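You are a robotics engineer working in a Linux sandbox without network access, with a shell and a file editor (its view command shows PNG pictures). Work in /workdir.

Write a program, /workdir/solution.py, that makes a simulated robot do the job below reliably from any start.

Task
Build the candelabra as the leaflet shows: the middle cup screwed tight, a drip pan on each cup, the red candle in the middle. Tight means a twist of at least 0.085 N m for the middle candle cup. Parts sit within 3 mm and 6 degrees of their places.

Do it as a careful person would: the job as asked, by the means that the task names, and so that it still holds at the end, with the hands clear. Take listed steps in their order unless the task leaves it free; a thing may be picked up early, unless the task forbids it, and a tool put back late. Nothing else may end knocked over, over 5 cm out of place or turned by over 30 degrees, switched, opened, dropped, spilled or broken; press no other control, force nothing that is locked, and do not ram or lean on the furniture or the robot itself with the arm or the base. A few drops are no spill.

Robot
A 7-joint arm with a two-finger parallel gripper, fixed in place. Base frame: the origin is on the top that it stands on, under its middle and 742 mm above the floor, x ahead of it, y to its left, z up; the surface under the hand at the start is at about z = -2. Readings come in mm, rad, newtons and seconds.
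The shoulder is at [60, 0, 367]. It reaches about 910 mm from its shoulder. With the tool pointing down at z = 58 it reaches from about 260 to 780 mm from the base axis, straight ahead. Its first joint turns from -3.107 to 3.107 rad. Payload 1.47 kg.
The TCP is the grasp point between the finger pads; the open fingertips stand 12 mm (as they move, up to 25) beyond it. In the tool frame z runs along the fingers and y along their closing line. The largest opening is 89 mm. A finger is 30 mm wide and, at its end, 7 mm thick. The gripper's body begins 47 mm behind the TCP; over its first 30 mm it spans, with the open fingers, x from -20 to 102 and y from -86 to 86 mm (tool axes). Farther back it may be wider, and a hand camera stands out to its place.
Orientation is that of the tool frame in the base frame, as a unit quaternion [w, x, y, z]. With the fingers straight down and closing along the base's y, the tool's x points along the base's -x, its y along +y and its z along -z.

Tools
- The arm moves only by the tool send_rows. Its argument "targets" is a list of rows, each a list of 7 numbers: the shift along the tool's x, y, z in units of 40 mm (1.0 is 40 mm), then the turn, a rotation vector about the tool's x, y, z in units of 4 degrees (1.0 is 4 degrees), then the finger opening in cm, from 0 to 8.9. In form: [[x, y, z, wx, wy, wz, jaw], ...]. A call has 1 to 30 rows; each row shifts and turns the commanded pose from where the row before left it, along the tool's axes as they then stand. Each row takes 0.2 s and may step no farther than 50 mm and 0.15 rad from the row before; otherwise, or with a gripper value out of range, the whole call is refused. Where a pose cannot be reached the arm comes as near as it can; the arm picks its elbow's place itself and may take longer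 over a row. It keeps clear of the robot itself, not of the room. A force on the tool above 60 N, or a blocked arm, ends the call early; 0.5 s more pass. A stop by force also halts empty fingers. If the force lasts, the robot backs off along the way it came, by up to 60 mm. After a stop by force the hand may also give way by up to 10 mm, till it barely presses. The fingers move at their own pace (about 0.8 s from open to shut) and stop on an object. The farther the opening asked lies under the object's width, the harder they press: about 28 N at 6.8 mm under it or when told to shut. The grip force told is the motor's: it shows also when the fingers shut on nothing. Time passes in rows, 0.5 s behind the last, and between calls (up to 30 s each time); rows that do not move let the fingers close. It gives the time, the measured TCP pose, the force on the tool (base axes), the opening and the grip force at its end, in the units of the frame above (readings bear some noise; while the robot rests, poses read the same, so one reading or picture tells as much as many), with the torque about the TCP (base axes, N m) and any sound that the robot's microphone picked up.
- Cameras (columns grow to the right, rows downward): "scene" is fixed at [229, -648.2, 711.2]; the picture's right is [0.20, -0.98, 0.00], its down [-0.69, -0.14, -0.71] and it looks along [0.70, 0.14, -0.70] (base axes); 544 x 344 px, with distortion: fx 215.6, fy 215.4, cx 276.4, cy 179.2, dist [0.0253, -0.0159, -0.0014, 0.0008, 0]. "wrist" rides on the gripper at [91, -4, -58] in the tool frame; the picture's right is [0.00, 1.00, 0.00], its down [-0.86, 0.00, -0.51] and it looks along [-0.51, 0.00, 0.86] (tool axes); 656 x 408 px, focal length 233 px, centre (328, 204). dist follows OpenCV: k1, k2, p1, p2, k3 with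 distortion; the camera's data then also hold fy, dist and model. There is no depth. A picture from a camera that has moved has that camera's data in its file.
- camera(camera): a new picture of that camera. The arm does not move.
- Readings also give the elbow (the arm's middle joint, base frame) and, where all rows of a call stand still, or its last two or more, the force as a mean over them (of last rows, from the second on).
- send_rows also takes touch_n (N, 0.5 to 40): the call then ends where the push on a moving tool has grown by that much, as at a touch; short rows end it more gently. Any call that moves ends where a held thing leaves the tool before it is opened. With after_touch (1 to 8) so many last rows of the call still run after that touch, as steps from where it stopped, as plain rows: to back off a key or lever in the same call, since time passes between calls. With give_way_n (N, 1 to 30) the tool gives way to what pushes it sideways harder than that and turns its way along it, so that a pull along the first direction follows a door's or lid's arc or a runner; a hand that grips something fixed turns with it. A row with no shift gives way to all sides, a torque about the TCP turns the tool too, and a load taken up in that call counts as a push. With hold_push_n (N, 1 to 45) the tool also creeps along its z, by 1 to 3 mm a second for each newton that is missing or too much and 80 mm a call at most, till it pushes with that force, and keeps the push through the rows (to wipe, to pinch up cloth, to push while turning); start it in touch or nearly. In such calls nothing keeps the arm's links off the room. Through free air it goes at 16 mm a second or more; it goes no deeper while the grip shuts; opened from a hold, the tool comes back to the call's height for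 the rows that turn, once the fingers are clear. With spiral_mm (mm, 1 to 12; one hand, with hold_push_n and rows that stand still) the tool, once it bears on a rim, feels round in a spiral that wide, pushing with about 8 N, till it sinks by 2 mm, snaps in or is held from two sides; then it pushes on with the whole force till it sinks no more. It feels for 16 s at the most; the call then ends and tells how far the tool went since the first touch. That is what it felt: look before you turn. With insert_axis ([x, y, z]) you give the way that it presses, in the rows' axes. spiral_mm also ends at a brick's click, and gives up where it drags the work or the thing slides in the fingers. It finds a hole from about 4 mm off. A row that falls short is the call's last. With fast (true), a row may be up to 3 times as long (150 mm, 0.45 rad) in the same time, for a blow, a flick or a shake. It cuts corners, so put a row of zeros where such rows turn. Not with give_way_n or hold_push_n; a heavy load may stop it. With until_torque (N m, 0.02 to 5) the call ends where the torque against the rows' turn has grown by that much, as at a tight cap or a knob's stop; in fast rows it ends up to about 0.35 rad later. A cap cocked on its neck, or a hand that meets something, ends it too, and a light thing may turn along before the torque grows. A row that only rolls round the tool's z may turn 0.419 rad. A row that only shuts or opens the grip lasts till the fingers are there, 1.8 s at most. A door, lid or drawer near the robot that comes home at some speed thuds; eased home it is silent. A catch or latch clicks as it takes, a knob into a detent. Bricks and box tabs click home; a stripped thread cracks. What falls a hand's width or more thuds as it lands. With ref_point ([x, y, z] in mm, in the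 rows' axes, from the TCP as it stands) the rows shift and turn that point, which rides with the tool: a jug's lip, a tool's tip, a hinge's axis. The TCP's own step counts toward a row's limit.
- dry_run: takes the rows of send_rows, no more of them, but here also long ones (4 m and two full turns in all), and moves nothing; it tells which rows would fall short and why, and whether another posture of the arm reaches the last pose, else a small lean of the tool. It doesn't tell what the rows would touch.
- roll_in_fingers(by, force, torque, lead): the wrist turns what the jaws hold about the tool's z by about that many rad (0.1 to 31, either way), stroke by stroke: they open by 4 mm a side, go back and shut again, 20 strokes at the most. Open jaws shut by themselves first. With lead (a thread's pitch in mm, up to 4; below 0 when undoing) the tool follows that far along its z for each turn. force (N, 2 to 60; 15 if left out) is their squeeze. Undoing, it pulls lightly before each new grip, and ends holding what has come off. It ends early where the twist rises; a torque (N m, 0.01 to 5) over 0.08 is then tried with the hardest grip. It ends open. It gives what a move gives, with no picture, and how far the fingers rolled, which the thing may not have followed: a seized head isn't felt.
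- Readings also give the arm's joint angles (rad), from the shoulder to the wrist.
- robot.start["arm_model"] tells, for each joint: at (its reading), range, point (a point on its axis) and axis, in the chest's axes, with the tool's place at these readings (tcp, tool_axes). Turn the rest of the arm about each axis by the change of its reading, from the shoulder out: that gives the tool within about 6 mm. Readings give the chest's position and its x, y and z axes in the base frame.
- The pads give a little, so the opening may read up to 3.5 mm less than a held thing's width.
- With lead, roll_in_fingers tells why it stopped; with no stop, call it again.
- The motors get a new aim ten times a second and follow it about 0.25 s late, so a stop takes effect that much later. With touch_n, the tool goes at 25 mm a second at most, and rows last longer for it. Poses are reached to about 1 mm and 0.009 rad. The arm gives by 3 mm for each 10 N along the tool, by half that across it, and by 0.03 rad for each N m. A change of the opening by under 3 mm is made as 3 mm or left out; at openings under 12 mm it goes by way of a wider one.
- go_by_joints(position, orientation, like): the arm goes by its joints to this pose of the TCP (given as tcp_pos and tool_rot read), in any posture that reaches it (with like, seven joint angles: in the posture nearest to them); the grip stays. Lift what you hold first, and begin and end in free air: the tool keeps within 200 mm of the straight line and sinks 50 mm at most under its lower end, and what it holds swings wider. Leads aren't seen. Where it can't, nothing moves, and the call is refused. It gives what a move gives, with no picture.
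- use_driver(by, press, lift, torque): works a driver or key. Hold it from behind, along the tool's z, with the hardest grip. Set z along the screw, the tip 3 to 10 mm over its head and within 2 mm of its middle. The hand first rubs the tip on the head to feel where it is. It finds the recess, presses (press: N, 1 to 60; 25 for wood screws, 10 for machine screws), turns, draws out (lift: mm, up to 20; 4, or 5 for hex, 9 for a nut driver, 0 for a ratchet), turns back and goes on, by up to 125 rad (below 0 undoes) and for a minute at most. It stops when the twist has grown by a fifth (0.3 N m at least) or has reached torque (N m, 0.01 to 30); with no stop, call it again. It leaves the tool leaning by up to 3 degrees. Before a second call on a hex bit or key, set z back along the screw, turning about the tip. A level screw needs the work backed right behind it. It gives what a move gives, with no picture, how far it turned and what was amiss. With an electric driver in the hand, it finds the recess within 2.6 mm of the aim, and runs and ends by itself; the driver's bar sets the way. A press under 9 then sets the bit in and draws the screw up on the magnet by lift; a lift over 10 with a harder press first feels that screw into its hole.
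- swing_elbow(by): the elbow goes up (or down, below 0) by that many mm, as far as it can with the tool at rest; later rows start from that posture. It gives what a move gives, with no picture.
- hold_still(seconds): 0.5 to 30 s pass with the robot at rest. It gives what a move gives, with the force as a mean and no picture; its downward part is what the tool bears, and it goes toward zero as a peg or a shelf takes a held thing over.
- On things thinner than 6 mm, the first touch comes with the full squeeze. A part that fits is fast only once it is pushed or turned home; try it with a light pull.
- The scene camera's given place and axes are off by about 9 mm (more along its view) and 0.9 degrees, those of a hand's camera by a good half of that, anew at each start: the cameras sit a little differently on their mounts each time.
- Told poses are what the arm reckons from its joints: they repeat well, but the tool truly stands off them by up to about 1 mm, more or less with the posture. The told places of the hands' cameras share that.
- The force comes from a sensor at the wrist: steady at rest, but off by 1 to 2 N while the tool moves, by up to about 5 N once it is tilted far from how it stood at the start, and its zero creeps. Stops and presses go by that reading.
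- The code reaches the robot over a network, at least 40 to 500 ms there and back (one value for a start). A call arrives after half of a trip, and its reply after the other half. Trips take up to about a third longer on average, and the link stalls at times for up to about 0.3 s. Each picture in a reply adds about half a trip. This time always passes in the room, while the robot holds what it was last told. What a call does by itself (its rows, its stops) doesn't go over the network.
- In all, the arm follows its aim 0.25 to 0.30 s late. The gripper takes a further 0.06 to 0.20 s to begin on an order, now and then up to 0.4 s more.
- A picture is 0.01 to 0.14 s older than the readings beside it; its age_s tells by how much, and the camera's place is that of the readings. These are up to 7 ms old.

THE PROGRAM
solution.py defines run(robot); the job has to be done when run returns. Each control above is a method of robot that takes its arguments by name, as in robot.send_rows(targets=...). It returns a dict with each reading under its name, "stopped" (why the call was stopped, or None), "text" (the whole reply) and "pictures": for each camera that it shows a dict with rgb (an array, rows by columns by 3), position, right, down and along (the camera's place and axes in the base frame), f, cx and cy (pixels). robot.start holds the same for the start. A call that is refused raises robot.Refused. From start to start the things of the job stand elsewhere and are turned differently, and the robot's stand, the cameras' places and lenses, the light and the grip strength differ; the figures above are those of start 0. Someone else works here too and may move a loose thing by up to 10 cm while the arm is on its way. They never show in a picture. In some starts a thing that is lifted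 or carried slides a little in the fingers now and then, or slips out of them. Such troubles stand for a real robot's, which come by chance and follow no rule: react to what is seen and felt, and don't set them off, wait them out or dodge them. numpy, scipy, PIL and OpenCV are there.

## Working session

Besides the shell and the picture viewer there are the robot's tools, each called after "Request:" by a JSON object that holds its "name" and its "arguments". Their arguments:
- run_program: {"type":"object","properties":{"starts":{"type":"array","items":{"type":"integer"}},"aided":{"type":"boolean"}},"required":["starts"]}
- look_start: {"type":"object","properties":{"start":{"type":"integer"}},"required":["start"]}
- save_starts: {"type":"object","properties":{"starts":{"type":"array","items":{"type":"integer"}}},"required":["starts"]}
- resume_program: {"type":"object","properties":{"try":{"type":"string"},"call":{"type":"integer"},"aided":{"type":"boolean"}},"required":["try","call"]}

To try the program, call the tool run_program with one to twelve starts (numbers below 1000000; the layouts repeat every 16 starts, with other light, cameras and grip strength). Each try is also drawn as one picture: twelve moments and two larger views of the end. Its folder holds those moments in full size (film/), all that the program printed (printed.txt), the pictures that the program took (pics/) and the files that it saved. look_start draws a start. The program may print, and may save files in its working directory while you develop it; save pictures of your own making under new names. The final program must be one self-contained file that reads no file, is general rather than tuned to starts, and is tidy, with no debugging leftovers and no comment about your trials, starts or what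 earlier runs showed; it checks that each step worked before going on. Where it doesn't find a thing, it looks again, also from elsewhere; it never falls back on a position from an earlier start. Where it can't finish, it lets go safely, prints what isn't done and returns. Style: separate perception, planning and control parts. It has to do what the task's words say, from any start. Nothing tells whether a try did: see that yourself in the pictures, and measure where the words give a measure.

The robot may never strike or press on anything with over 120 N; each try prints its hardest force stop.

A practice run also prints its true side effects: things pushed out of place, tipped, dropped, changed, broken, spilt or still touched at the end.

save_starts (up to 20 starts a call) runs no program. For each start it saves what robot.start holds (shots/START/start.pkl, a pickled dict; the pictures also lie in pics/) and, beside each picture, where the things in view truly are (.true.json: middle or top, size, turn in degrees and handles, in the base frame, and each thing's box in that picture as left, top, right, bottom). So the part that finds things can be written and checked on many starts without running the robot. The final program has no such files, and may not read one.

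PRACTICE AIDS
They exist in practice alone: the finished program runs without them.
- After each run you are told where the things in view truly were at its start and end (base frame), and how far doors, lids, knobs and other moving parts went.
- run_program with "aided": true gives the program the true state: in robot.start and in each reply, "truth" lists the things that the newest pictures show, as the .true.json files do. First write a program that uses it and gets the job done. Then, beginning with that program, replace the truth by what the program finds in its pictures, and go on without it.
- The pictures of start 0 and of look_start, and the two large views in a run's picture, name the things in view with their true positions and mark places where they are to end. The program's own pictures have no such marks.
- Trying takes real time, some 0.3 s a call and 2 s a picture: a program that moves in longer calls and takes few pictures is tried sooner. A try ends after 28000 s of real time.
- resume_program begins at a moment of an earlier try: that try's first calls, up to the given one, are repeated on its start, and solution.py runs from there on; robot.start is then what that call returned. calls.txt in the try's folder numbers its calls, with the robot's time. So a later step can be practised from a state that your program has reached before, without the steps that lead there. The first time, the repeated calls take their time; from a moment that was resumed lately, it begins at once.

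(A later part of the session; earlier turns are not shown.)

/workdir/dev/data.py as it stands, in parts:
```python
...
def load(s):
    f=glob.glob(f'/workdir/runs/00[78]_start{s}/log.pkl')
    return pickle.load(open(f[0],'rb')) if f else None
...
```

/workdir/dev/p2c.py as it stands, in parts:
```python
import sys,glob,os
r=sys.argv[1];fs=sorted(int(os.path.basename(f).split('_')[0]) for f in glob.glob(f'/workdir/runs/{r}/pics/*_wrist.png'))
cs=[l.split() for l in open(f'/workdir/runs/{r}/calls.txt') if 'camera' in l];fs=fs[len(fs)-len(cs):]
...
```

Request:
{"name": "run_program", "arguments": {"starts": [55,56,57,58,59,60,61,62,63,64,65,66], "aided": false}}

```text
start 55: the program ran to its end; ended at 2233 s after 1194 calls; force stops 0; side effects: none; picture: runs/039_start55/film.png
truly, at the start (base frame, mm): candelabra foot middle [389.0, 87.0, 61.0], turned -34.0 degrees; wooden column middle [568.0, -151.0, 14.0], turned 153.0 degrees; brass hub middle [545.0, -8.0, 7.0], turned -34.0 degrees; candle arm middle [351.0, -19.0, 24.0], turned 138.0 degrees; candle arm middle [367.0, -374.0, 24.0], turned -113.0 degrees; candle arm middle [187.0, -156.0, 24.0], turned -23.0 degrees; candle arm middle [291.0, -117.0, 33.0], turned -129.0 degrees; flanged wooden collar middle [589.0, -94.0, 7.0], turned -115.0 degrees; drip pan middle [684.0, 1.0, 0.0], turned 3.0 degrees; green candle middle [567.0, 245.0, 52.0], turned 150.0 degrees; drip pan middle [793.0, 182.0, 0.0], turned 13.0 degrees; green candle middle [608.0, 265.0, 52.0], turned -54.0 degrees; drip pan middle [762.0, 291.0, 0.0], turned -125.0 degrees; green candle middle [649.0, 285.0, 52.0], turned -45.0 degrees; drip pan middle [625.0, 144.0, 0.0], turned -162.0 degrees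; green candle middle [485.0, 205.0, 52.0], turned -107.0 degrees
truly, at the end (base frame, mm): candelabra foot middle [390.0, 89.0, 61.0], turned -52.0 degrees; wooden column middle [390.0, 89.0, 29.0], turned 168.0 degrees; brass hub middle [390.0, 89.0, 65.0], turned -52.0 degrees; candle arm middle [352.0, 136.0, 80.0], turned 128.0 degrees; candle arm middle [436.0, 126.0, 83.0], turned 38.0 degrees; candle arm middle [427.0, 42.0, 83.0], turned -52.0 degrees; candle arm middle [342.0, 52.0, 80.0], turned -142.0 degrees; flanged wooden collar middle [390.0, 89.0, 102.0], turned -173.0 degrees; drip pan middle [447.0, 16.0, 115.0], turned 15.0 degrees; green candle middle [446.0, 16.0, 149.0], turned 132.0 degrees; drip pan middle [316.0, 31.0, 112.0], turned -127.0 degrees; green candle middle [330.0, 163.0, 145.0], turned -43.0 degrees; drip pan middle [331.0, 162.0, 112.0], turned 31.0 degrees; green candle middle [314.0, 32.0, 145.0], turned -3.0 degrees; drip pan middle [390.0, 89.0, 156.0], turned -138.0 degrees; green candle middle [461.0, 148.0, 149.0], turned -112.0 degrees
Trying again: the arm left the fingers.
Trying again: the arm has turned in the fingers.
The candelabra is built, and each part was seen to sit in its place.

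start 56: the program ran to its end; ended at 2385 s after 1290 calls; force stops 0; side effects: none; picture: runs/039_start56/film.png
truly, at the start (base frame, mm): candelabra foot middle [539.0, -79.0, 68.0], turned 133.0 degrees; wooden column middle [576.0, -224.0, 18.0], turned 126.0 degrees; brass hub middle [450.0, -231.0, 11.0], turned 125.0 degrees; candle arm middle [806.0, -59.0, 29.0], turned 147.0 degrees; candle arm middle [789.0, -319.0, 29.0], turned 29.0 degrees; candle arm middle [664.0, -161.0, 29.0], turned -133.0 degrees; candle arm middle [585.0, -332.0, 29.0], turned -53.0 degrees; flanged wooden collar middle [573.0, 66.0, 12.0], turned -146.0 degrees; drip pan middle [452.0, 5.0, 4.0], turned -46.0 degrees; green candle middle [328.0, -32.0, 59.0], turned -80.0 degrees; drip pan middle [494.0, 65.0, 4.0], turned 96.0 degrees; green candle middle [285.0, -11.0, 59.0], turned 88.0 degrees; drip pan middle [327.0, 212.0, 4.0], turned -7.0 degrees; green candle middle [372.0, -53.0, 59.0], turned -48.0 degrees; drip pan middle [647.0, -16.0, 4.0], turned 3.0 degrees; green candle middle [415.0, -74.0, 59.0], turned -144.0 degrees
truly, at the end (base frame, mm): candelabra foot middle [539.0, -78.0, 68.0], turned 124.0 degrees; wooden column middle [539.0, -78.0, 35.0], turned 4.0 degrees; brass hub middle [539.0, -78.0, 72.0], turned 34.0 degrees; candle arm middle [486.0, -113.0, 91.0], turned -146.0 degrees; candle arm middle [592.0, -42.0, 89.0], turned 34.0 degrees; candle arm middle [575.0, -130.0, 89.0], turned -56.0 degrees; candle arm middle [504.0, -25.0, 91.0], turned 124.0 degrees; flanged wooden collar middle [539.0, -78.0, 112.0], turned -148.0 degrees; drip pan middle [622.0, -23.0, 122.0], turned -58.0 degrees; green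 candle middle [486.0, 4.0, 161.0], turned -69.0 degrees; drip pan middle [539.0, -77.0, 169.0], turned 47.0 degrees; green candle middle [623.0, -23.0, 157.0], turned 94.0 degrees; drip pan middle [596.0, -160.0, 122.0], turned -72.0 degrees; green candle middle [459.0, -134.0, 161.0], turned -53.0 degrees; drip pan middle [485.0, 5.0, 126.0], turned -6.0 degrees; green candle middle [596.0, -160.0, 157.0], turned -116.0 degrees
The candelabra is built, and each part was seen to sit in its place.

start 57: the program ran to its end; ended at 2439 s after 1279 calls; force stops 0; side effects: none; picture: runs/039_start57/film.png
truly, at the start (base frame, mm): candelabra foot middle [461.0, 29.0, 57.0], turned 135.0 degrees; wooden column middle [586.0, -40.0, 13.0], turned 14.0 degrees; brass hub middle [653.0, 129.0, 6.0], turned -68.0 degrees; candle arm middle [755.0, 35.0, 22.0], turned 177.0 degrees; candle arm middle [751.0, -140.0, 3.0], turned 73.0 degrees; candle arm middle [596.0, -234.0, 22.0], turned -34.0 degrees; candle arm middle [433.0, -115.0, 22.0], turned 179.0 degrees; flanged wooden collar middle [703.0, 62.0, 7.0], turned 37.0 degrees; drip pan middle [415.0, 256.0, 0.0], turned -18.0 degrees; green candle middle [242.0, 146.0, 49.0], turned 55.0 degrees; drip pan middle [379.0, 309.0, 0.0], turned 158.0 degrees; green candle middle [205.0, 168.0, 49.0], turned -38.0 degrees; drip pan middle [288.0, 357.0, 0.0], turned -80.0 degrees; green candle middle [168.0, 191.0, 49.0], turned 13.0 degrees; drip pan middle [393.0, 181.0, 0.0], turned -113.0 degrees; green candle middle [279.0, 123.0, 49.0], turned -42.0 degrees
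truly, at the end (base frame, mm): candelabra foot middle [461.0, 28.0, 57.0], turned 117.0 degrees; wooden column middle [461.0, 28.0, 27.0], turned 122.0 degrees; brass hub middle [461.0, 28.0, 61.0], turned -63.0 degrees; candle arm middle [435.0, 78.0, 78.0], turned 117.0 degrees; candle arm middle [411.0, 1.0, 78.0], turned -153.0 degrees; candle arm middle [512.0, 53.0, 76.0], turned 27.0 degrees; candle arm middle [487.0, -23.0, 76.0], turned -63.0 degrees; flanged wooden collar middle [461.0, 27.0, 96.0], turned 32.0 degrees; drip pan middle [422.0, 106.0, 109.0], turned -56.0 degrees; green candle middle [422.0, 105.0, 140.0], turned 44.0 degrees; drip pan middle [385.0, -13.0, 108.0], turned 110.0 degrees; green candle middle [384.0, -14.0, 140.0], turned -41.0 degrees; drip pan middle [503.0, -51.0, 105.0], turned -170.0 degrees; green candle middle [503.0, -52.0, 136.0], turned -35.0 degrees; drip pan middle [461.0, 27.0, 147.0], turned -99.0 degrees; green candle middle [541.0, 67.0, 137.0], turned 165.0 degrees
The candelabra is built, and each part was seen to sit in its place.

start 58: the program ran to its end; ended at 2089 s after 1164 calls; force stops 0; side effects: none; picture: runs/039_start58/film.png
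truly, at the start (base frame, mm): candelabra foot middle [473.0, 346.0, 62.0], turned -158.0 degrees; wooden column middle [478.0, 219.0, 14.0], turned 153.0 degrees; brass hub middle [310.0, 408.0, 7.0], turned 62.0 degrees; candle arm middle [669.0, 525.0, 2.0], turned -79.0 degrees; candle arm middle [736.0, 187.0, 24.0], turned -164.0 degrees; candle arm middle [578.0, 499.0, 24.0], turned -33.0 degrees; candle arm middle [609.0, 164.0, 2.0], turned 125.0 degrees; flanged wooden collar middle [359.0, 516.0, 7.0], turned 8.0 degrees; drip pan middle [243.0, 500.0, 0.0], turned -2.0 degrees; green candle middle [152.0, 278.0, 53.0], turned 169.0 degrees; drip pan middle [216.0, 398.0, 0.0], turned -150.0 degrees; green candle middle [106.0, 274.0, 53.0], turned 116.0 degrees; drip pan middle [56.0, 449.0, 0.0], turned -28.0 degrees; green candle middle [59.0, 270.0, 53.0], turned 113.0 degrees; drip pan middle [398.0, 220.0, 0.0], turned -35.0 degrees; green candle middle [246.0, 287.0, 53.0], turned 67.0 degrees
truly, at the end (base frame, mm): candelabra foot middle [472.0, 347.0, 62.0], turned -163.0 degrees; wooden column middle [472.0, 347.0, 30.0], turned 57.0 degrees; brass hub middle [472.0, 347.0, 66.0], turned -73.0 degrees; candle arm middle [531.0, 366.0, 82.0], turned 17.0 degrees; candle arm middle [491.0, 289.0, 85.0], turned -73.0 degrees; candle arm middle [454.0, 407.0, 82.0], turned 107.0 degrees; candle arm middle [413.0, 330.0, 85.0], turned -163.0 degrees; flanged wooden collar middle [472.0, 348.0, 105.0], turned 11.0 degrees; drip pan middle [382.0, 321.0, 118.0], turned -24.0 degrees; green candle middle [565.0, 378.0, 148.0], turned 6.0 degrees; drip pan middle [564.0, 376.0, 114.0], turned 159.0 degrees; green candle middle [445.0, 441.0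, 148.0], turned -9.0 degrees; drip pan middle [445.0, 439.0, 114.0], turned -56.0 degrees; green candle middle [382.0, 321.0, 152.0], turned 74.0 degrees; drip pan middle [472.0, 348.0, 159.0], turned 85.0 degrees; green candle middle [502.0, 258.0, 152.0], turned 43.0 degrees
The candelabra is built, and each part was seen to sit in its place.

start 59: the program ran to its end; ended at 2248 s after 1177 calls; force stops 0; side effects: none; picture: runs/039_start59/film.png
truly, at the start (base frame, mm): candelabra foot middle [455.0, -108.0, 68.0], turned -135.0 degrees; wooden column middle [624.0, -30.0, 20.0], turned 140.0 degrees; brass hub middle [558.0, 27.0, 14.0], turned 150.0 degrees; candle arm middle [715.0, -230.0, 33.0], turned 176.0 degrees; candle arm middle [827.0, -218.0, 30.0], turned 121.0 degrees; candle arm middle [700.0, -372.0, 27.0], turned -174.0 degrees; candle arm middle [540.0, -373.0, 30.0], turned 95.0 degrees; flanged wooden collar middle [499.0, -297.0, 14.0], turned 161.0 degrees; drip pan middle [413.0, 52.0, 7.0], turned -5.0 degrees; green candle middle [292.0, 25.0, 59.0], turned 105.0 degrees; drip pan middle [454.0, 219.0, 7.0], turned 124.0 degrees; green candle middle [236.0, 97.0, 59.0], turned 180.0 degrees; drip pan middle [389.0, 270.0, 7.0], turned -79.0 degrees; green candle middle [208.0, 133.0, 59.0], turned -37.0 degrees; drip pan middle [450.0, 136.0, 7.0], turned 20.0 degrees; green candle middle [319.0, -11.0, 59.0], turned -118.0 degrees
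truly, at the end (base frame, mm): candelabra foot middle [454.0, -109.0, 68.0], turned -143.0 degrees; wooden column middle [454.0, -109.0, 36.0], turned -4.0 degrees; brass hub middle [454.0, -109.0, 71.0], turned 127.0 degrees; candle arm middle [418.0, -61.0, 87.0], turned 127.0 degrees; candle arm middle [490.0, -157.0, 89.0], turned -53.0 degrees; candle arm middle [406.0, -144.0, 89.0], turned -143.0 degrees; candle arm middle [502.0, -73.0, 87.0], turned 37.0 degrees; flanged wooden collar middle [454.0, -109.0, 109.0], turned -175.0 degrees; drip pan middle [454.0, -109.0, 162.0], turned -38.0 degrees; green candle middle [380.0, -162.0, 155.0], turned 91.0 degrees; drip pan middle [399.0, -33.0, 118.0], turned 86.0 degrees; green candle middle [511.0, -182.0, 155.0], turned -159.0 degrees; drip pan middle [529.0, -52.0, 118.0], turned -127.0 degrees; green candle middle [530.0, -51.0, 151.0], turned -87.0 degrees; drip pan middle [380.0, -163.0, 122.0], turned -23.0 degrees; green candle middle [399.0, -32.0, 151.0], turned -155.0 degrees
The candelabra is built, and each part was seen to sit in its place.

start 60: the program ran to its end; ended at 2418 s after 1182 calls; force stops 0; side effects: none; picture: runs/039_start60/film.png
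truly, at the start (base frame, mm): candelabra foot middle [558.0, -4.0, 66.0], turned -127.0 degrees; wooden column middle [407.0, -6.0, 20.0], turned 53.0 degrees; brass hub middle [649.0, 41.0, 13.0], turned -76.0 degrees; candle arm middle [878.0, -71.0, 30.0], turned -34.0 degrees; candle arm middle [880.0, -167.0, 30.0], turned 47.0 degrees; candle arm middle [586.0, -343.0, 30.0], turned 161.0 degrees; candle arm middle [762.0, -261.0, 30.0], turned -14.0 degrees; flanged wooden collar middle [557.0, -158.0, 14.0], turned 94.0 degrees; drip pan middle [491.0, 96.0, 6.0], turned -20.0 degrees; green candle middle [280.0, 137.0, 57.0], turned -56.0 degrees; drip pan middle [423.0, 145.0, 6.0], turned 73.0 degrees; green candle middle [312.0, 106.0, 57.0], turned -7.0 degrees; drip pan middle [294.0, 306.0, 6.0], turned 52.0 degrees; green candle middle [216.0, 200.0, 57.0], turned -180.0 degrees; drip pan middle [604.0, 148.0, 6.0], turned 76.0 degrees; green candle middle [344.0, 74.0, 57.0], turned -67.0 degrees
truly, at the end (base frame, mm): candelabra foot middle [557.0, -4.0, 66.0], turned -141.0 degrees; wooden column middle [557.0, -4.0, 35.0], turned 20.0 degrees; brass hub middle [557.0, -4.0, 70.0], turned -141.0 degrees; candle arm middle [603.0, 33.0, 85.0], turned 39.0 degrees; candle arm middle [520.0, 42.0, 85.0], turned 129.0 degrees; candle arm middle [511.0, -40.0, 88.0], turned -141.0 degrees; candle arm middle [594.0, -49.0, 88.0], turned -51.0 degrees; flanged wooden collar middle [557.0, -4.0, 107.0], turned 105.0 degrees; drip pan middle [615.0, -73.0, 119.0], turned -63.0 degrees; green candle middle [500.0, 70.0, 148.0], turned -109.0 degrees; drip pan middle [486.0, -60.0, 119.0], turned 45.0 degrees; green candle middle [616.0, -73.0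, 152.0], turned 9.0 degrees; drip pan middle [500.0, 68.0, 116.0], turned 21.0 degrees; green candle middle [628.0, 56.0, 148.0], turned 123.0 degrees; drip pan middle [557.0, -3.0, 159.0], turned 40.0 degrees; green candle middle [486.0, -59.0, 152.0], turned -58.0 degrees
The candelabra is built, and each part was seen to sit in its place.

start 61: the program ran to its end; ended at 2564 s after 1260 calls; force stops 0; side effects: none; picture: runs/039_start61/film.png
truly, at the start (base frame, mm): candelabra foot middle [376.0, 361.0, 60.0], turned -178.0 degrees; wooden column middle [435.0, 487.0, 13.0], turned 125.0 degrees; brass hub middle [375.0, 530.0, 6.0], turned 133.0 degrees; candle arm middle [707.0, 283.0, 4.0], turned 161.0 degrees; candle arm middle [686.0, 215.0, 23.0], turned 31.0 degrees; candle arm middle [797.0, 356.0, 23.0], turned -126.0 degrees; candle arm middle [548.0, 314.0, 23.0], turned 72.0 degrees; flanged wooden collar middle [539.0, 411.0, 7.0], turned -167.0 degrees; drip pan middle [491.0, 505.0, -1.0], turned 66.0 degrees; green candle middle [193.0, 261.0, 51.0], turned 5.0 degrees; drip pan middle [286.0, 475.0, -1.0], turned -155.0 degrees; green candle middle [107.0, 291.0, 51.0], turned 75.0 degrees; drip pan middle [44.0, 501.0, -1.0], turned 66.0 degrees; green candle middle [64.0, 307.0, 51.0], turned 115.0 degrees; drip pan middle [246.0, 369.0, -1.0], turned 36.0 degrees; green candle middle [236.0, 246.0, 51.0], turned -20.0 degrees
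truly, at the end (base frame, mm): candelabra foot middle [377.0, 358.0, 60.0], turned 175.0 degrees; wooden column middle [377.0, 358.0, 28.0], turned 130.0 degrees; brass hub middle [377.0, 358.0, 64.0], turned 85.0 degrees; candle arm middle [317.0, 364.0, 82.0], turned 175.0 degrees; candle arm middle [372.0, 299.0, 82.0], turned -95.0 degrees; candle arm middle [437.0, 353.0, 80.0], turned -5.0 degrees; candle arm middle [383.0, 418.0, 80.0], turned 85.0 degrees; flanged wooden collar middle [377.0, 358.0, 101.0], turned -168.0 degrees; drip pan middle [386.0, 451.0, 111.0], turned 57.0 degrees; green candle middle [472.0, 351.0, 144.0], turned -139.0 degrees; drip pan middle [378.0, 358.0, 155.0], turned -164.0 degrees; green candle middle [371.0, 267.0, 148.0], turned 95.0 degrees; drip pan middle [370.0, 267.0, 114.0], turned 18.0 degrees; green candle middle [286.0, 368.0, 148.0], turned 88.0 degrees; drip pan middle [286.0, 368.0, 114.0], turned 28.0 degrees; green candle middle [387.0, 452.0, 144.0], turned -139.0 degrees
The candelabra is built, and each part was seen to sit in its place.

start 62: the program ran to its end; ended at 2374 s after 1340 calls; force stops 0; side effects: none; picture: runs/039_start62/film.png
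truly, at the start (base frame, mm): candelabra foot middle [523.0, -1.0, 73.0], turned -137.0 degrees; wooden column middle [727.0, 102.0, 22.0], turned -41.0 degrees; brass hub middle [643.0, 139.0, 15.0], turned 160.0 degrees; candle arm middle [827.0, -115.0, 33.0], turned 74.0 degrees; candle arm middle [636.0, -274.0, 33.0], turned -44.0 degrees; candle arm middle [480.0, 223.0, 33.0], turned 146.0 degrees; candle arm middle [575.0, -72.0, 10.0], turned 7.0 degrees; flanged wooden collar middle [420.0, -56.0, 15.0], turned -127.0 degrees; drip pan middle [383.0, 154.0, 7.0], turned -46.0 degrees; green candle middle [273.0, 124.0, 64.0], turned 173.0 degrees; drip pan middle [394.0, 303.0, 7.0], turned 137.0 degrees; green candle middle [234.0, 156.0, 64.0], turned 8.0 degrees; drip pan middle [259.0, 379.0, 7.0], turned 108.0 degrees; green candle middle [196.0, 187.0, 64.0], turned 25.0 degrees; drip pan middle [235.0, 50.0, 7.0], turned 65.0 degrees; green candle middle [350.0, 62.0, 64.0], turned 53.0 degrees
truly, at the end (base frame, mm): candelabra foot middle [522.0, 0.0, 73.0], turned -145.0 degrees; wooden column middle [523.0, 0.0, 39.0], turned -179.0 degrees; brass hub middle [522.0, 0.0, 78.0], turned 35.0 degrees; candle arm middle [485.0, 54.0, 95.0], turned 125.0 degrees; candle arm middle [469.0, -37.0, 97.0], turned -145.0 degrees; candle arm middle [576.0, 38.0, 94.0], turned 35.0 degrees; candle arm middle [560.0, -53.0, 97.0], turned -55.0 degrees; flanged wooden collar middle [522.0, 0.0, 118.0], turned -129.0 degrees; drip pan middle [522.0, -1.0, 176.0], turned -68.0 degrees; green candle middle [581.0, -81.0, 168.0], turned -178.0 degrees; drip pan middle [441.0, -57.0, 132.0], turned 85.0 degrees; green candle middle [465.0, 85.0, 164.0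], turned -60.0 degrees; drip pan middle [606.0, 59.0, 128.0], turned 50.0 degrees; green candle middle [607.0, 60.0, 164.0], turned -25.0 degrees; drip pan middle [580.0, -81.0, 132.0], turned 84.0 degrees; green candle middle [440.0, -56.0, 168.0], turned 46.0 degrees
Trying again: the fingers missed the arm.
Trying again: the second arm does not go in.
The candelabra is built, and each part was seen to sit in its place.

start 63: the program ran to its end; ended at 2502 s after 1245 calls; force stops 0; side effects: none; picture: runs/039_start63/film.png
truly, at the start (base frame, mm): candelabra foot middle [542.0, 10.0, 61.0], turned 121.0 degrees; wooden column middle [657.0, 110.0, 13.0], turned 164.0 degrees; brass hub middle [540.0, -131.0, 6.0], turned -103.0 degrees; candle arm middle [605.0, -77.0, 23.0], turned 143.0 degrees; candle arm middle [758.0, -264.0, 23.0], turned -80.0 degrees; candle arm middle [666.0, -251.0, 23.0], turned 112.0 degrees; candle arm middle [712.0, 11.0, 23.0], turned -84.0 degrees; flanged wooden collar middle [565.0, 128.0, 6.0], turned -23.0 degrees; drip pan middle [491.0, 148.0, -1.0], turned -137.0 degrees; green candle middle [276.0, 76.0, 51.0], turned -61.0 degrees; drip pan middle [425.0, 264.0, -1.0], turned 172.0 degrees; green candle middle [310.0, 45.0, 51.0], turned 33.0 degrees; drip pan middle [313.0, 277.0, -1.0], turned 65.0 degrees; green candle middle [208.0, 138.0, 51.0], turned 146.0 degrees; drip pan middle [372.0, 125.0, -1.0], turned -169.0 degrees; green candle middle [345.0, 14.0, 51.0], turned -58.0 degrees
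truly, at the end (base frame, mm): candelabra foot middle [542.0, 10.0, 61.0], turned 120.0 degrees; wooden column middle [542.0, 10.0, 28.0], turned -85.0 degrees; brass hub middle [542.0, 10.0, 64.0], turned -60.0 degrees; candle arm middle [573.0, -43.0, 80.0], turned -60.0 degrees; candle arm middle [490.0, -21.0, 82.0], turned -150.0 degrees; candle arm middle [512.0, 62.0, 83.0], turned 120.0 degrees; candle arm middle [595.0, 40.0, 80.0], turned 30.0 degrees; flanged wooden collar middle [542.0, 9.0, 102.0], turned -37.0 degrees; drip pan middle [542.0, 10.0, 156.0], turned -170.0 degrees; green candle middle [496.0, 90.0, 149.0], turned -40.0 degrees; drip pan middle [623.0, 56.0, 112.0], turned 150.0 degrees; green candle middle [463.0, -39.0, 149.0], turned 39.0 degrees; drip pan middle [591.0, -73.0, 111.0], turned 2.0 degrees; green candle middle [626.0, 56.0, 145.0], turned -2.0 degrees; drip pan middle [496.0, 91.0, 115.0], turned 154.0 degrees; green candle middle [592.0, -72.0, 145.0], turned 126.0 degrees
Trying again: the middle cup was moved.
Trying again: the green candle met something above its place.
The candelabra is built, and each part was seen to sit in its place.

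start 64: the program ran to its end; ended at 2319 s after 1156 calls; force stops 0; side effects: none; picture: runs/039_start64/film.png
truly, at the start (base frame, mm): candelabra foot middle [608.0, -259.0, 72.0], turned 98.0 degrees; wooden column middle [750.0, -273.0, 21.0], turned -53.0 degrees; brass hub middle [492.0, -137.0, 14.0], turned 52.0 degrees; candle arm middle [406.0, -541.0, 32.0], turned -28.0 degrees; candle arm middle [433.0, -271.0, 32.0], turned 136.0 degrees; candle arm middle [615.0, -503.0, 32.0], turned -119.0 degrees; candle arm middle [310.0, -356.0, 28.0], turned 1.0 degrees; flanged wooden collar middle [532.0, -56.0, 14.0], turned 117.0 degrees; drip pan middle [646.0, -373.0, 6.0], turned -23.0 degrees; green candle middle [692.0, 51.0, 63.0], turned 101.0 degrees; drip pan middle [827.0, -171.0, 6.0], turned 19.0 degrees; green candle middle [720.0, 92.0, 63.0], turned 177.0 degrees; drip pan middle [883.0, -49.0, 6.0], turned 131.0 degrees; green candle middle [748.0, 133.0, 63.0], turned -75.0 degrees; drip pan middle [710.0, -140.0, 6.0], turned 162.0 degrees; green candle middle [636.0, -31.0, 63.0], turned -93.0 degrees
truly, at the end (base frame, mm): candelabra foot middle [608.0, -259.0, 72.0], turned 85.0 degrees; wooden column middle [608.0, -259.0, 38.0], turned 40.0 degrees; brass hub middle [608.0, -259.0, 76.0], turned 85.0 degrees; candle arm middle [544.0, -254.0, 96.0], turned 175.0 degrees; candle arm middle [674.0, -265.0, 93.0], turned -5.0 degrees; candle arm middle [604.0, -324.0, 93.0], turned -95.0 degrees; candle arm middle [614.0, -194.0, 96.0], turned 85.0 degrees; flanged wooden collar middle [609.0, -259.0, 117.0], turned 85.0 degrees; drip pan middle [602.0, -361.0, 127.0], turned -55.0 degrees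; green candle middle [509.0, -253.0, 167.0], turned 61.0 degrees; drip pan middle [710.0, -269.0, 127.0], turned 12.0 degrees; green candle middle [603.0, -362.0, 163.0], turned 89.0 degrees; drip pan middle [617.0, -159.0, 131.0], turned -147.0 degrees; green candle middle [711.0, -269.0, 163.0], turned -105.0 degrees; drip pan middle [609.0, -258.0, 175.0], turned 155.0 degrees; green candle middle [618.0, -159.0, 167.0], turned -116.0 degrees
The candelabra is built, and each part was seen to sit in its place.

start 65: the program ran to its end; ended at 2101 s after 1073 calls; force stops 0; side effects: none; picture: runs/039_start65/film.png
truly, at the start (base frame, mm): candelabra foot middle [508.0, -61.0, 59.0], turned 134.0 degrees; wooden column middle [368.0, 47.0, 14.0], turned 4.0 degrees; brass hub middle [595.0, 63.0, 8.0], turned 71.0 degrees; candle arm middle [682.0, -73.0, 24.0], turned -131.0 degrees; candle arm middle [499.0, -286.0, 24.0], turned -22.0 degrees; candle arm middle [711.0, -348.0, 24.0], turned -117.0 degrees; candle arm middle [580.0, -369.0, 24.0], turned -63.0 degrees; flanged wooden collar middle [831.0, -250.0, 8.0], turned 12.0 degrees; drip pan middle [527.0, 163.0, 1.0], turned -27.0 degrees; green candle middle [243.0, 114.0, 50.0], turned -51.0 degrees; drip pan middle [450.0, 217.0, 1.0], turned 161.0 degrees; green candle middle [269.0, 80.0, 50.0], turned 13.0 degrees; drip pan middle [395.0, 280.0, 1.0], turned 136.0 degrees; green candle middle [192.0, 183.0, 50.0], turned 76.0 degrees; drip pan middle [424.0, 79.0, 1.0], turned 67.0 degrees; green candle middle [294.0, 45.0, 50.0], turned -149.0 degrees
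truly, at the end (base frame, mm): candelabra foot middle [508.0, -61.0, 59.0], turned 110.0 degrees; wooden column middle [508.0, -61.0, 29.0], turned -28.0 degrees; brass hub middle [508.0, -61.0, 62.0], turned 20.0 degrees; candle arm middle [528.0, -114.0, 77.0], turned -70.0 degrees; candle arm middle [561.0, -42.0, 77.0], turned 20.0 degrees; candle arm middle [455.0, -81.0, 79.0], turned -160.0 degrees; candle arm middle [489.0, -8.0, 79.0], turned 110.0 degrees; flanged wooden collar middle [508.0, -61.0, 97.0], turned 97.0 degrees; drip pan middle [479.0, 21.0, 110.0], turned -40.0 degrees; green candle middle [592.0, -31.0, 137.0], turned 162.0 degrees; drip pan middle [591.0, -31.0, 106.0], turned 122.0 degrees; green candle middle [428.0, -93.0, 141.0], turned -32.0 degrees; drip pan middle [540.0, -144.0, 106.0], turned 71.0 degrees; green candle middle [541.0, -145.0, 137.0], turned -48.0 degrees; drip pan middle [508.0, -61.0, 148.0], turned 46.0 degrees; green candle middle [479.0, 21.0, 141.0], turned -115.0 degrees
The candelabra is built, and each part was seen to sit in its place.

start 66: the program ran to its end; ended at 2534 s after 1423 calls; force stops 0; side effects: none; picture: runs/039_start66/film.png
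truly, at the start (base frame, mm): candelabra foot middle [325.0, -273.0, 61.0], turned 176.0 degrees; wooden column middle [506.0, -549.0, 17.0], turned 15.0 degrees; brass hub middle [520.0, -369.0, 10.0], turned -179.0 degrees; candle arm middle [204.0, -625.0, 26.0], turned 118.0 degrees; candle arm middle [320.0, -674.0, 26.0], turned -152.0 degrees; candle arm middle [481.0, -642.0, 26.0], turned 128.0 degrees; candle arm middle [243.0, -409.0, 26.0], turned 57.0 degrees; flanged wooden collar middle [458.0, -260.0, 11.0], turned 175.0 degrees; drip pan middle [523.0, -163.0, 4.0], turned -21.0 degrees; green candle middle [252.0, -96.0, 53.0], turned 178.0 degrees; drip pan middle [466.0, -46.0, 4.0], turned 121.0 degrees; green candle middle [251.0, 33.0, 53.0], turned -34.0 degrees; drip pan middle [483.0, 96.0, 4.0], turned -137.0 degrees; green candle middle [250.0, 76.0, 53.0], turned 45.0 degrees; drip pan middle [446.0, -182.0, 4.0], turned -102.0 degrees; green candle middle [252.0, -53.0, 53.0], turned -157.0 degrees
truly, at the end (base frame, mm): candelabra foot middle [324.0, -274.0, 61.0], turned 157.0 degrees; wooden column middle [324.0, -274.0, 31.0], turned 40.0 degrees; brass hub middle [324.0, -274.0, 65.0], turned 157.0 degrees; candle arm middle [272.0, -252.0, 82.0], turned 157.0 degrees; candle arm middle [346.0, -222.0, 79.0], turned 67.0 degrees; candle arm middle [303.0, -326.0, 81.0], turned -113.0 degrees; candle arm middle [376.0, -295.0, 79.0], turned -23.0 degrees; flanged wooden collar middle [324.0, -274.0, 100.0], turned 140.0 degrees; drip pan middle [406.0, -307.0, 108.0], turned 18.0 degrees; green candle middle [360.0, -192.0, 140.0], turned 136.0 degrees; drip pan middle [358.0, -193.0, 109.0], turned 104.0 degrees; green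 candle middle [292.0, -354.0, 143.0], turned -127.0 degrees; drip pan middle [246.0, -239.0, 112.0], turned 157.0 degrees; green candle middle [407.0, -307.0, 140.0], turned -13.0 degrees; drip pan middle [324.0, -274.0, 150.0], turned -129.0 degrees; green candle middle [245.0, -239.0, 143.0], turned -162.0 degrees
Trying again: the column does not go in.
The candelabra is built, and each part was seen to sit in its place.
```

```bash
cd /workdir; cat > dev/ends.py <<'E'
import sys,cv2,glob,os,numpy as np
ims=[]
for d in sorted(glob.glob(f'/workdir/runs/{sys.argv[1]}_*')):
    fs=sorted(glob.glob(d+'/pics/*_wrist.png'),key=lambda f:int(os.path.basename(f).split('_')[0]))[-4:]
    import json
    fs.sort(key=lambda f:-json.load(open(f[:-4]+'.json'))['along'][2])
    for f in fs[:2]:
        im=cv2.imread(f)[55:315,198:458];im=cv2.resize((255*(im/255.)**.8).astype(np.uint8),(300,300),interpolation=cv2.INTER_CUBIC)
        cv2.putText(im,d.split('start')[1],(4,18),0,.6,(255,0,255),2);ims.append(im)
ims+=[ims[0]*0]*(-len(ims)%6)
cv2.imwrite('/workdir/dev/a.png',np.vstack([np.hstack(ims[i:i+6]) for i in range(0,len(ims),6)]))
E
python3 dev/ends.py 039
```

```text
(no output)
```

View /workdir/dev/a.png

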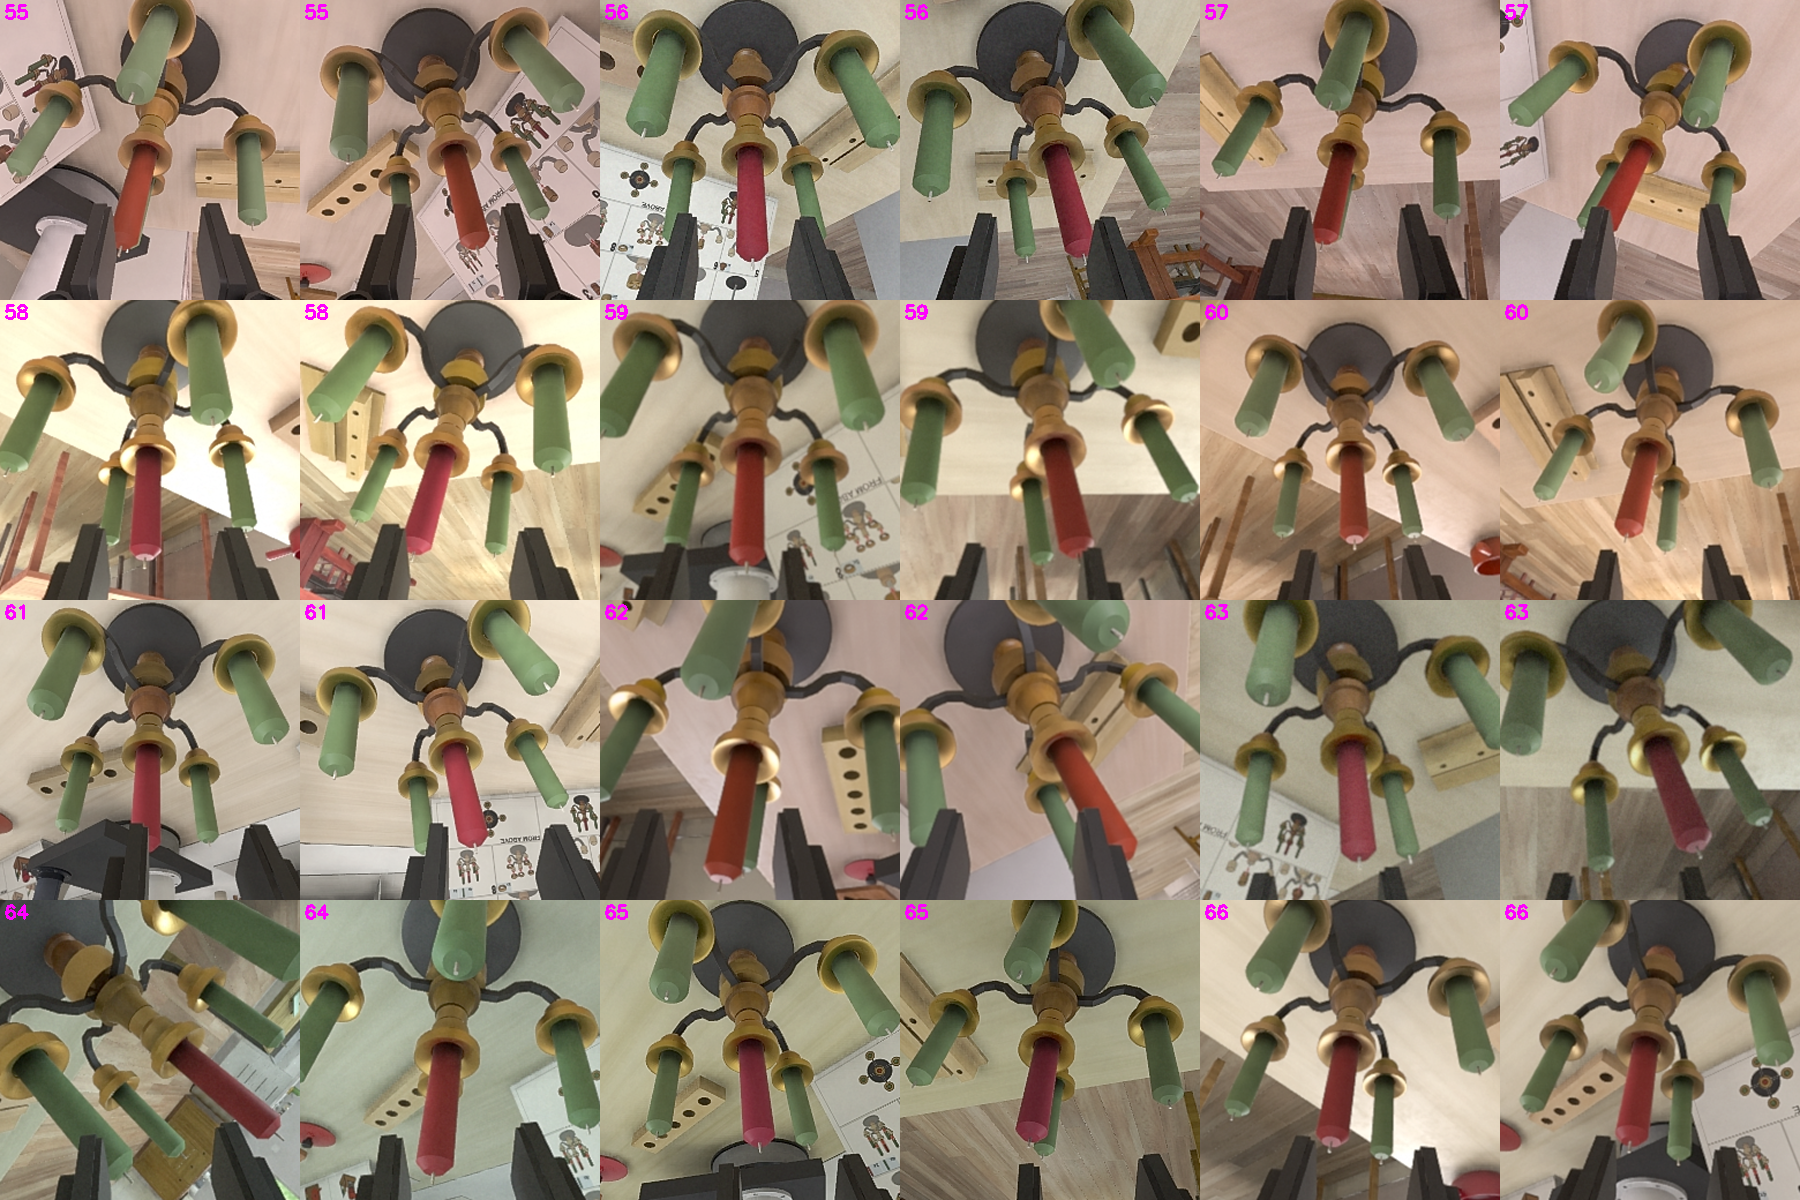

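View /workdir/runs/039_start66/film.png

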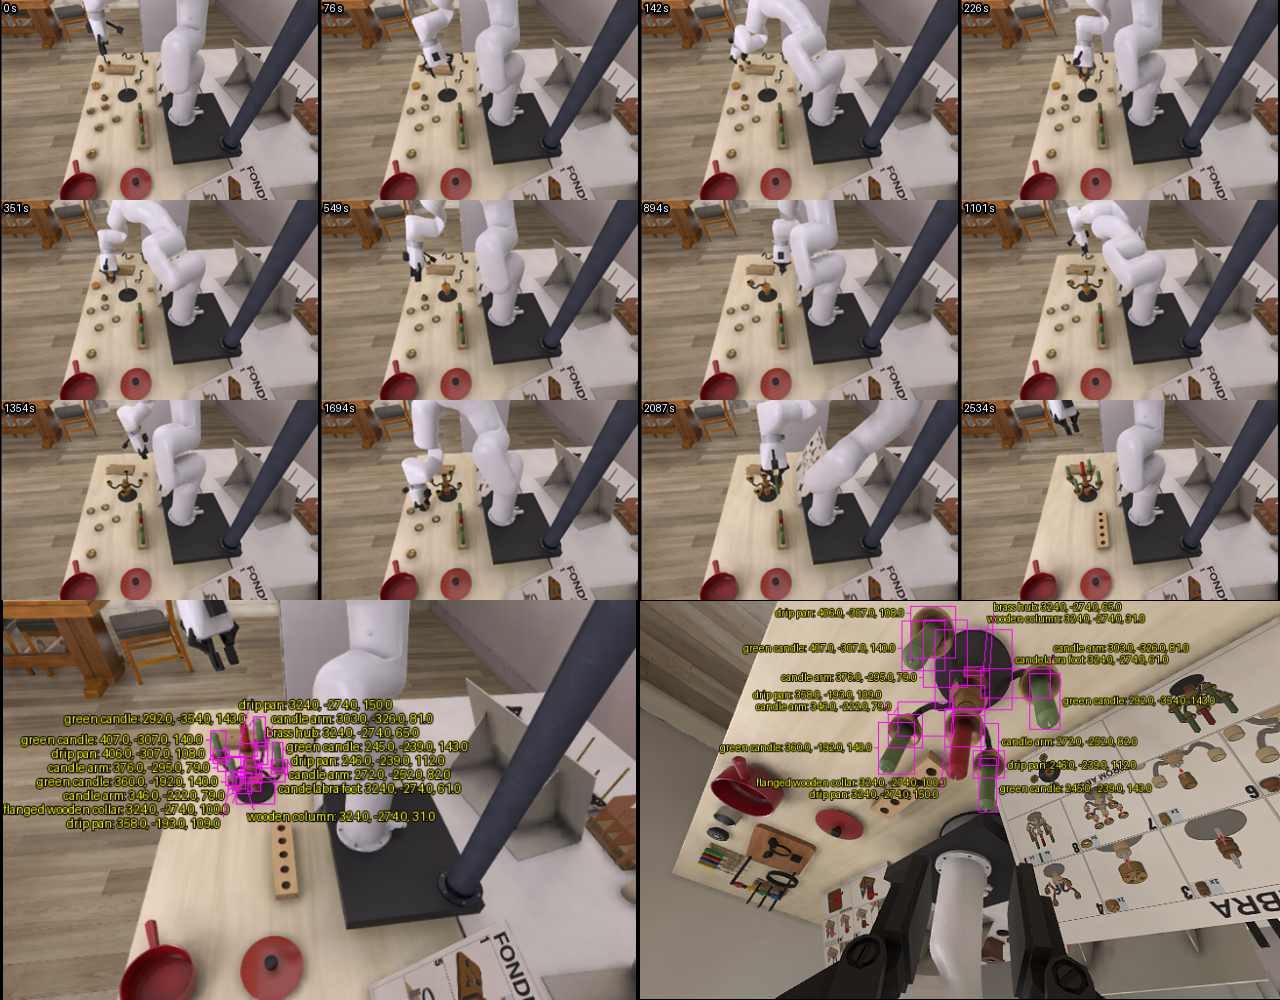

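```bash
cd /workdir; cat > dev/pm.py <<'E'
import sys,cv2,numpy as np,glob,os
# usage: pm.py run from to [step] : montage (centre crop) of the program's own pictures
r,a,b=sys.argv[1],int(sys.argv[2]),int(sys.argv[3]);st=int(sys.argv[4]) if len(sys.argv)>4 else 1
fs=sorted((int(os.path.basename(f).split('_')[0]),f) for f in glob.glob(f'/workdir/runs/{r}/pics/*_wrist.png'))
fs=[x for x in fs if a<=x[0]<=b][::st];n=len(fs);c=4 if n<=12 else 6 if n<=24 else 10;w=1500//c;ims=[]
for k,f in fs:
    im=cv2.resize((255*(cv2.imread(f)[110:390,188:468]/255.)**.75).astype(np.uint8),(w,w),interpolation=cv2.INTER_AREA);cv2.putText(im,str(k),(4,16),0,.6,(255,0,255),2);ims.append(im)
ims+=[ims[0]*0]*(-n%c);cv2.imwrite('/workdir/dev/a.png',np.vstack([np.hstack(ims[i:i+c]) for i in range(0,len(ims),c)]));print(n)
E
python3 dev/pm.py 039_start66 70 300; cp dev/a.png dev/b.png; python3 dev/pm.py 039_start63 990 1260
```

```text
34
59
```

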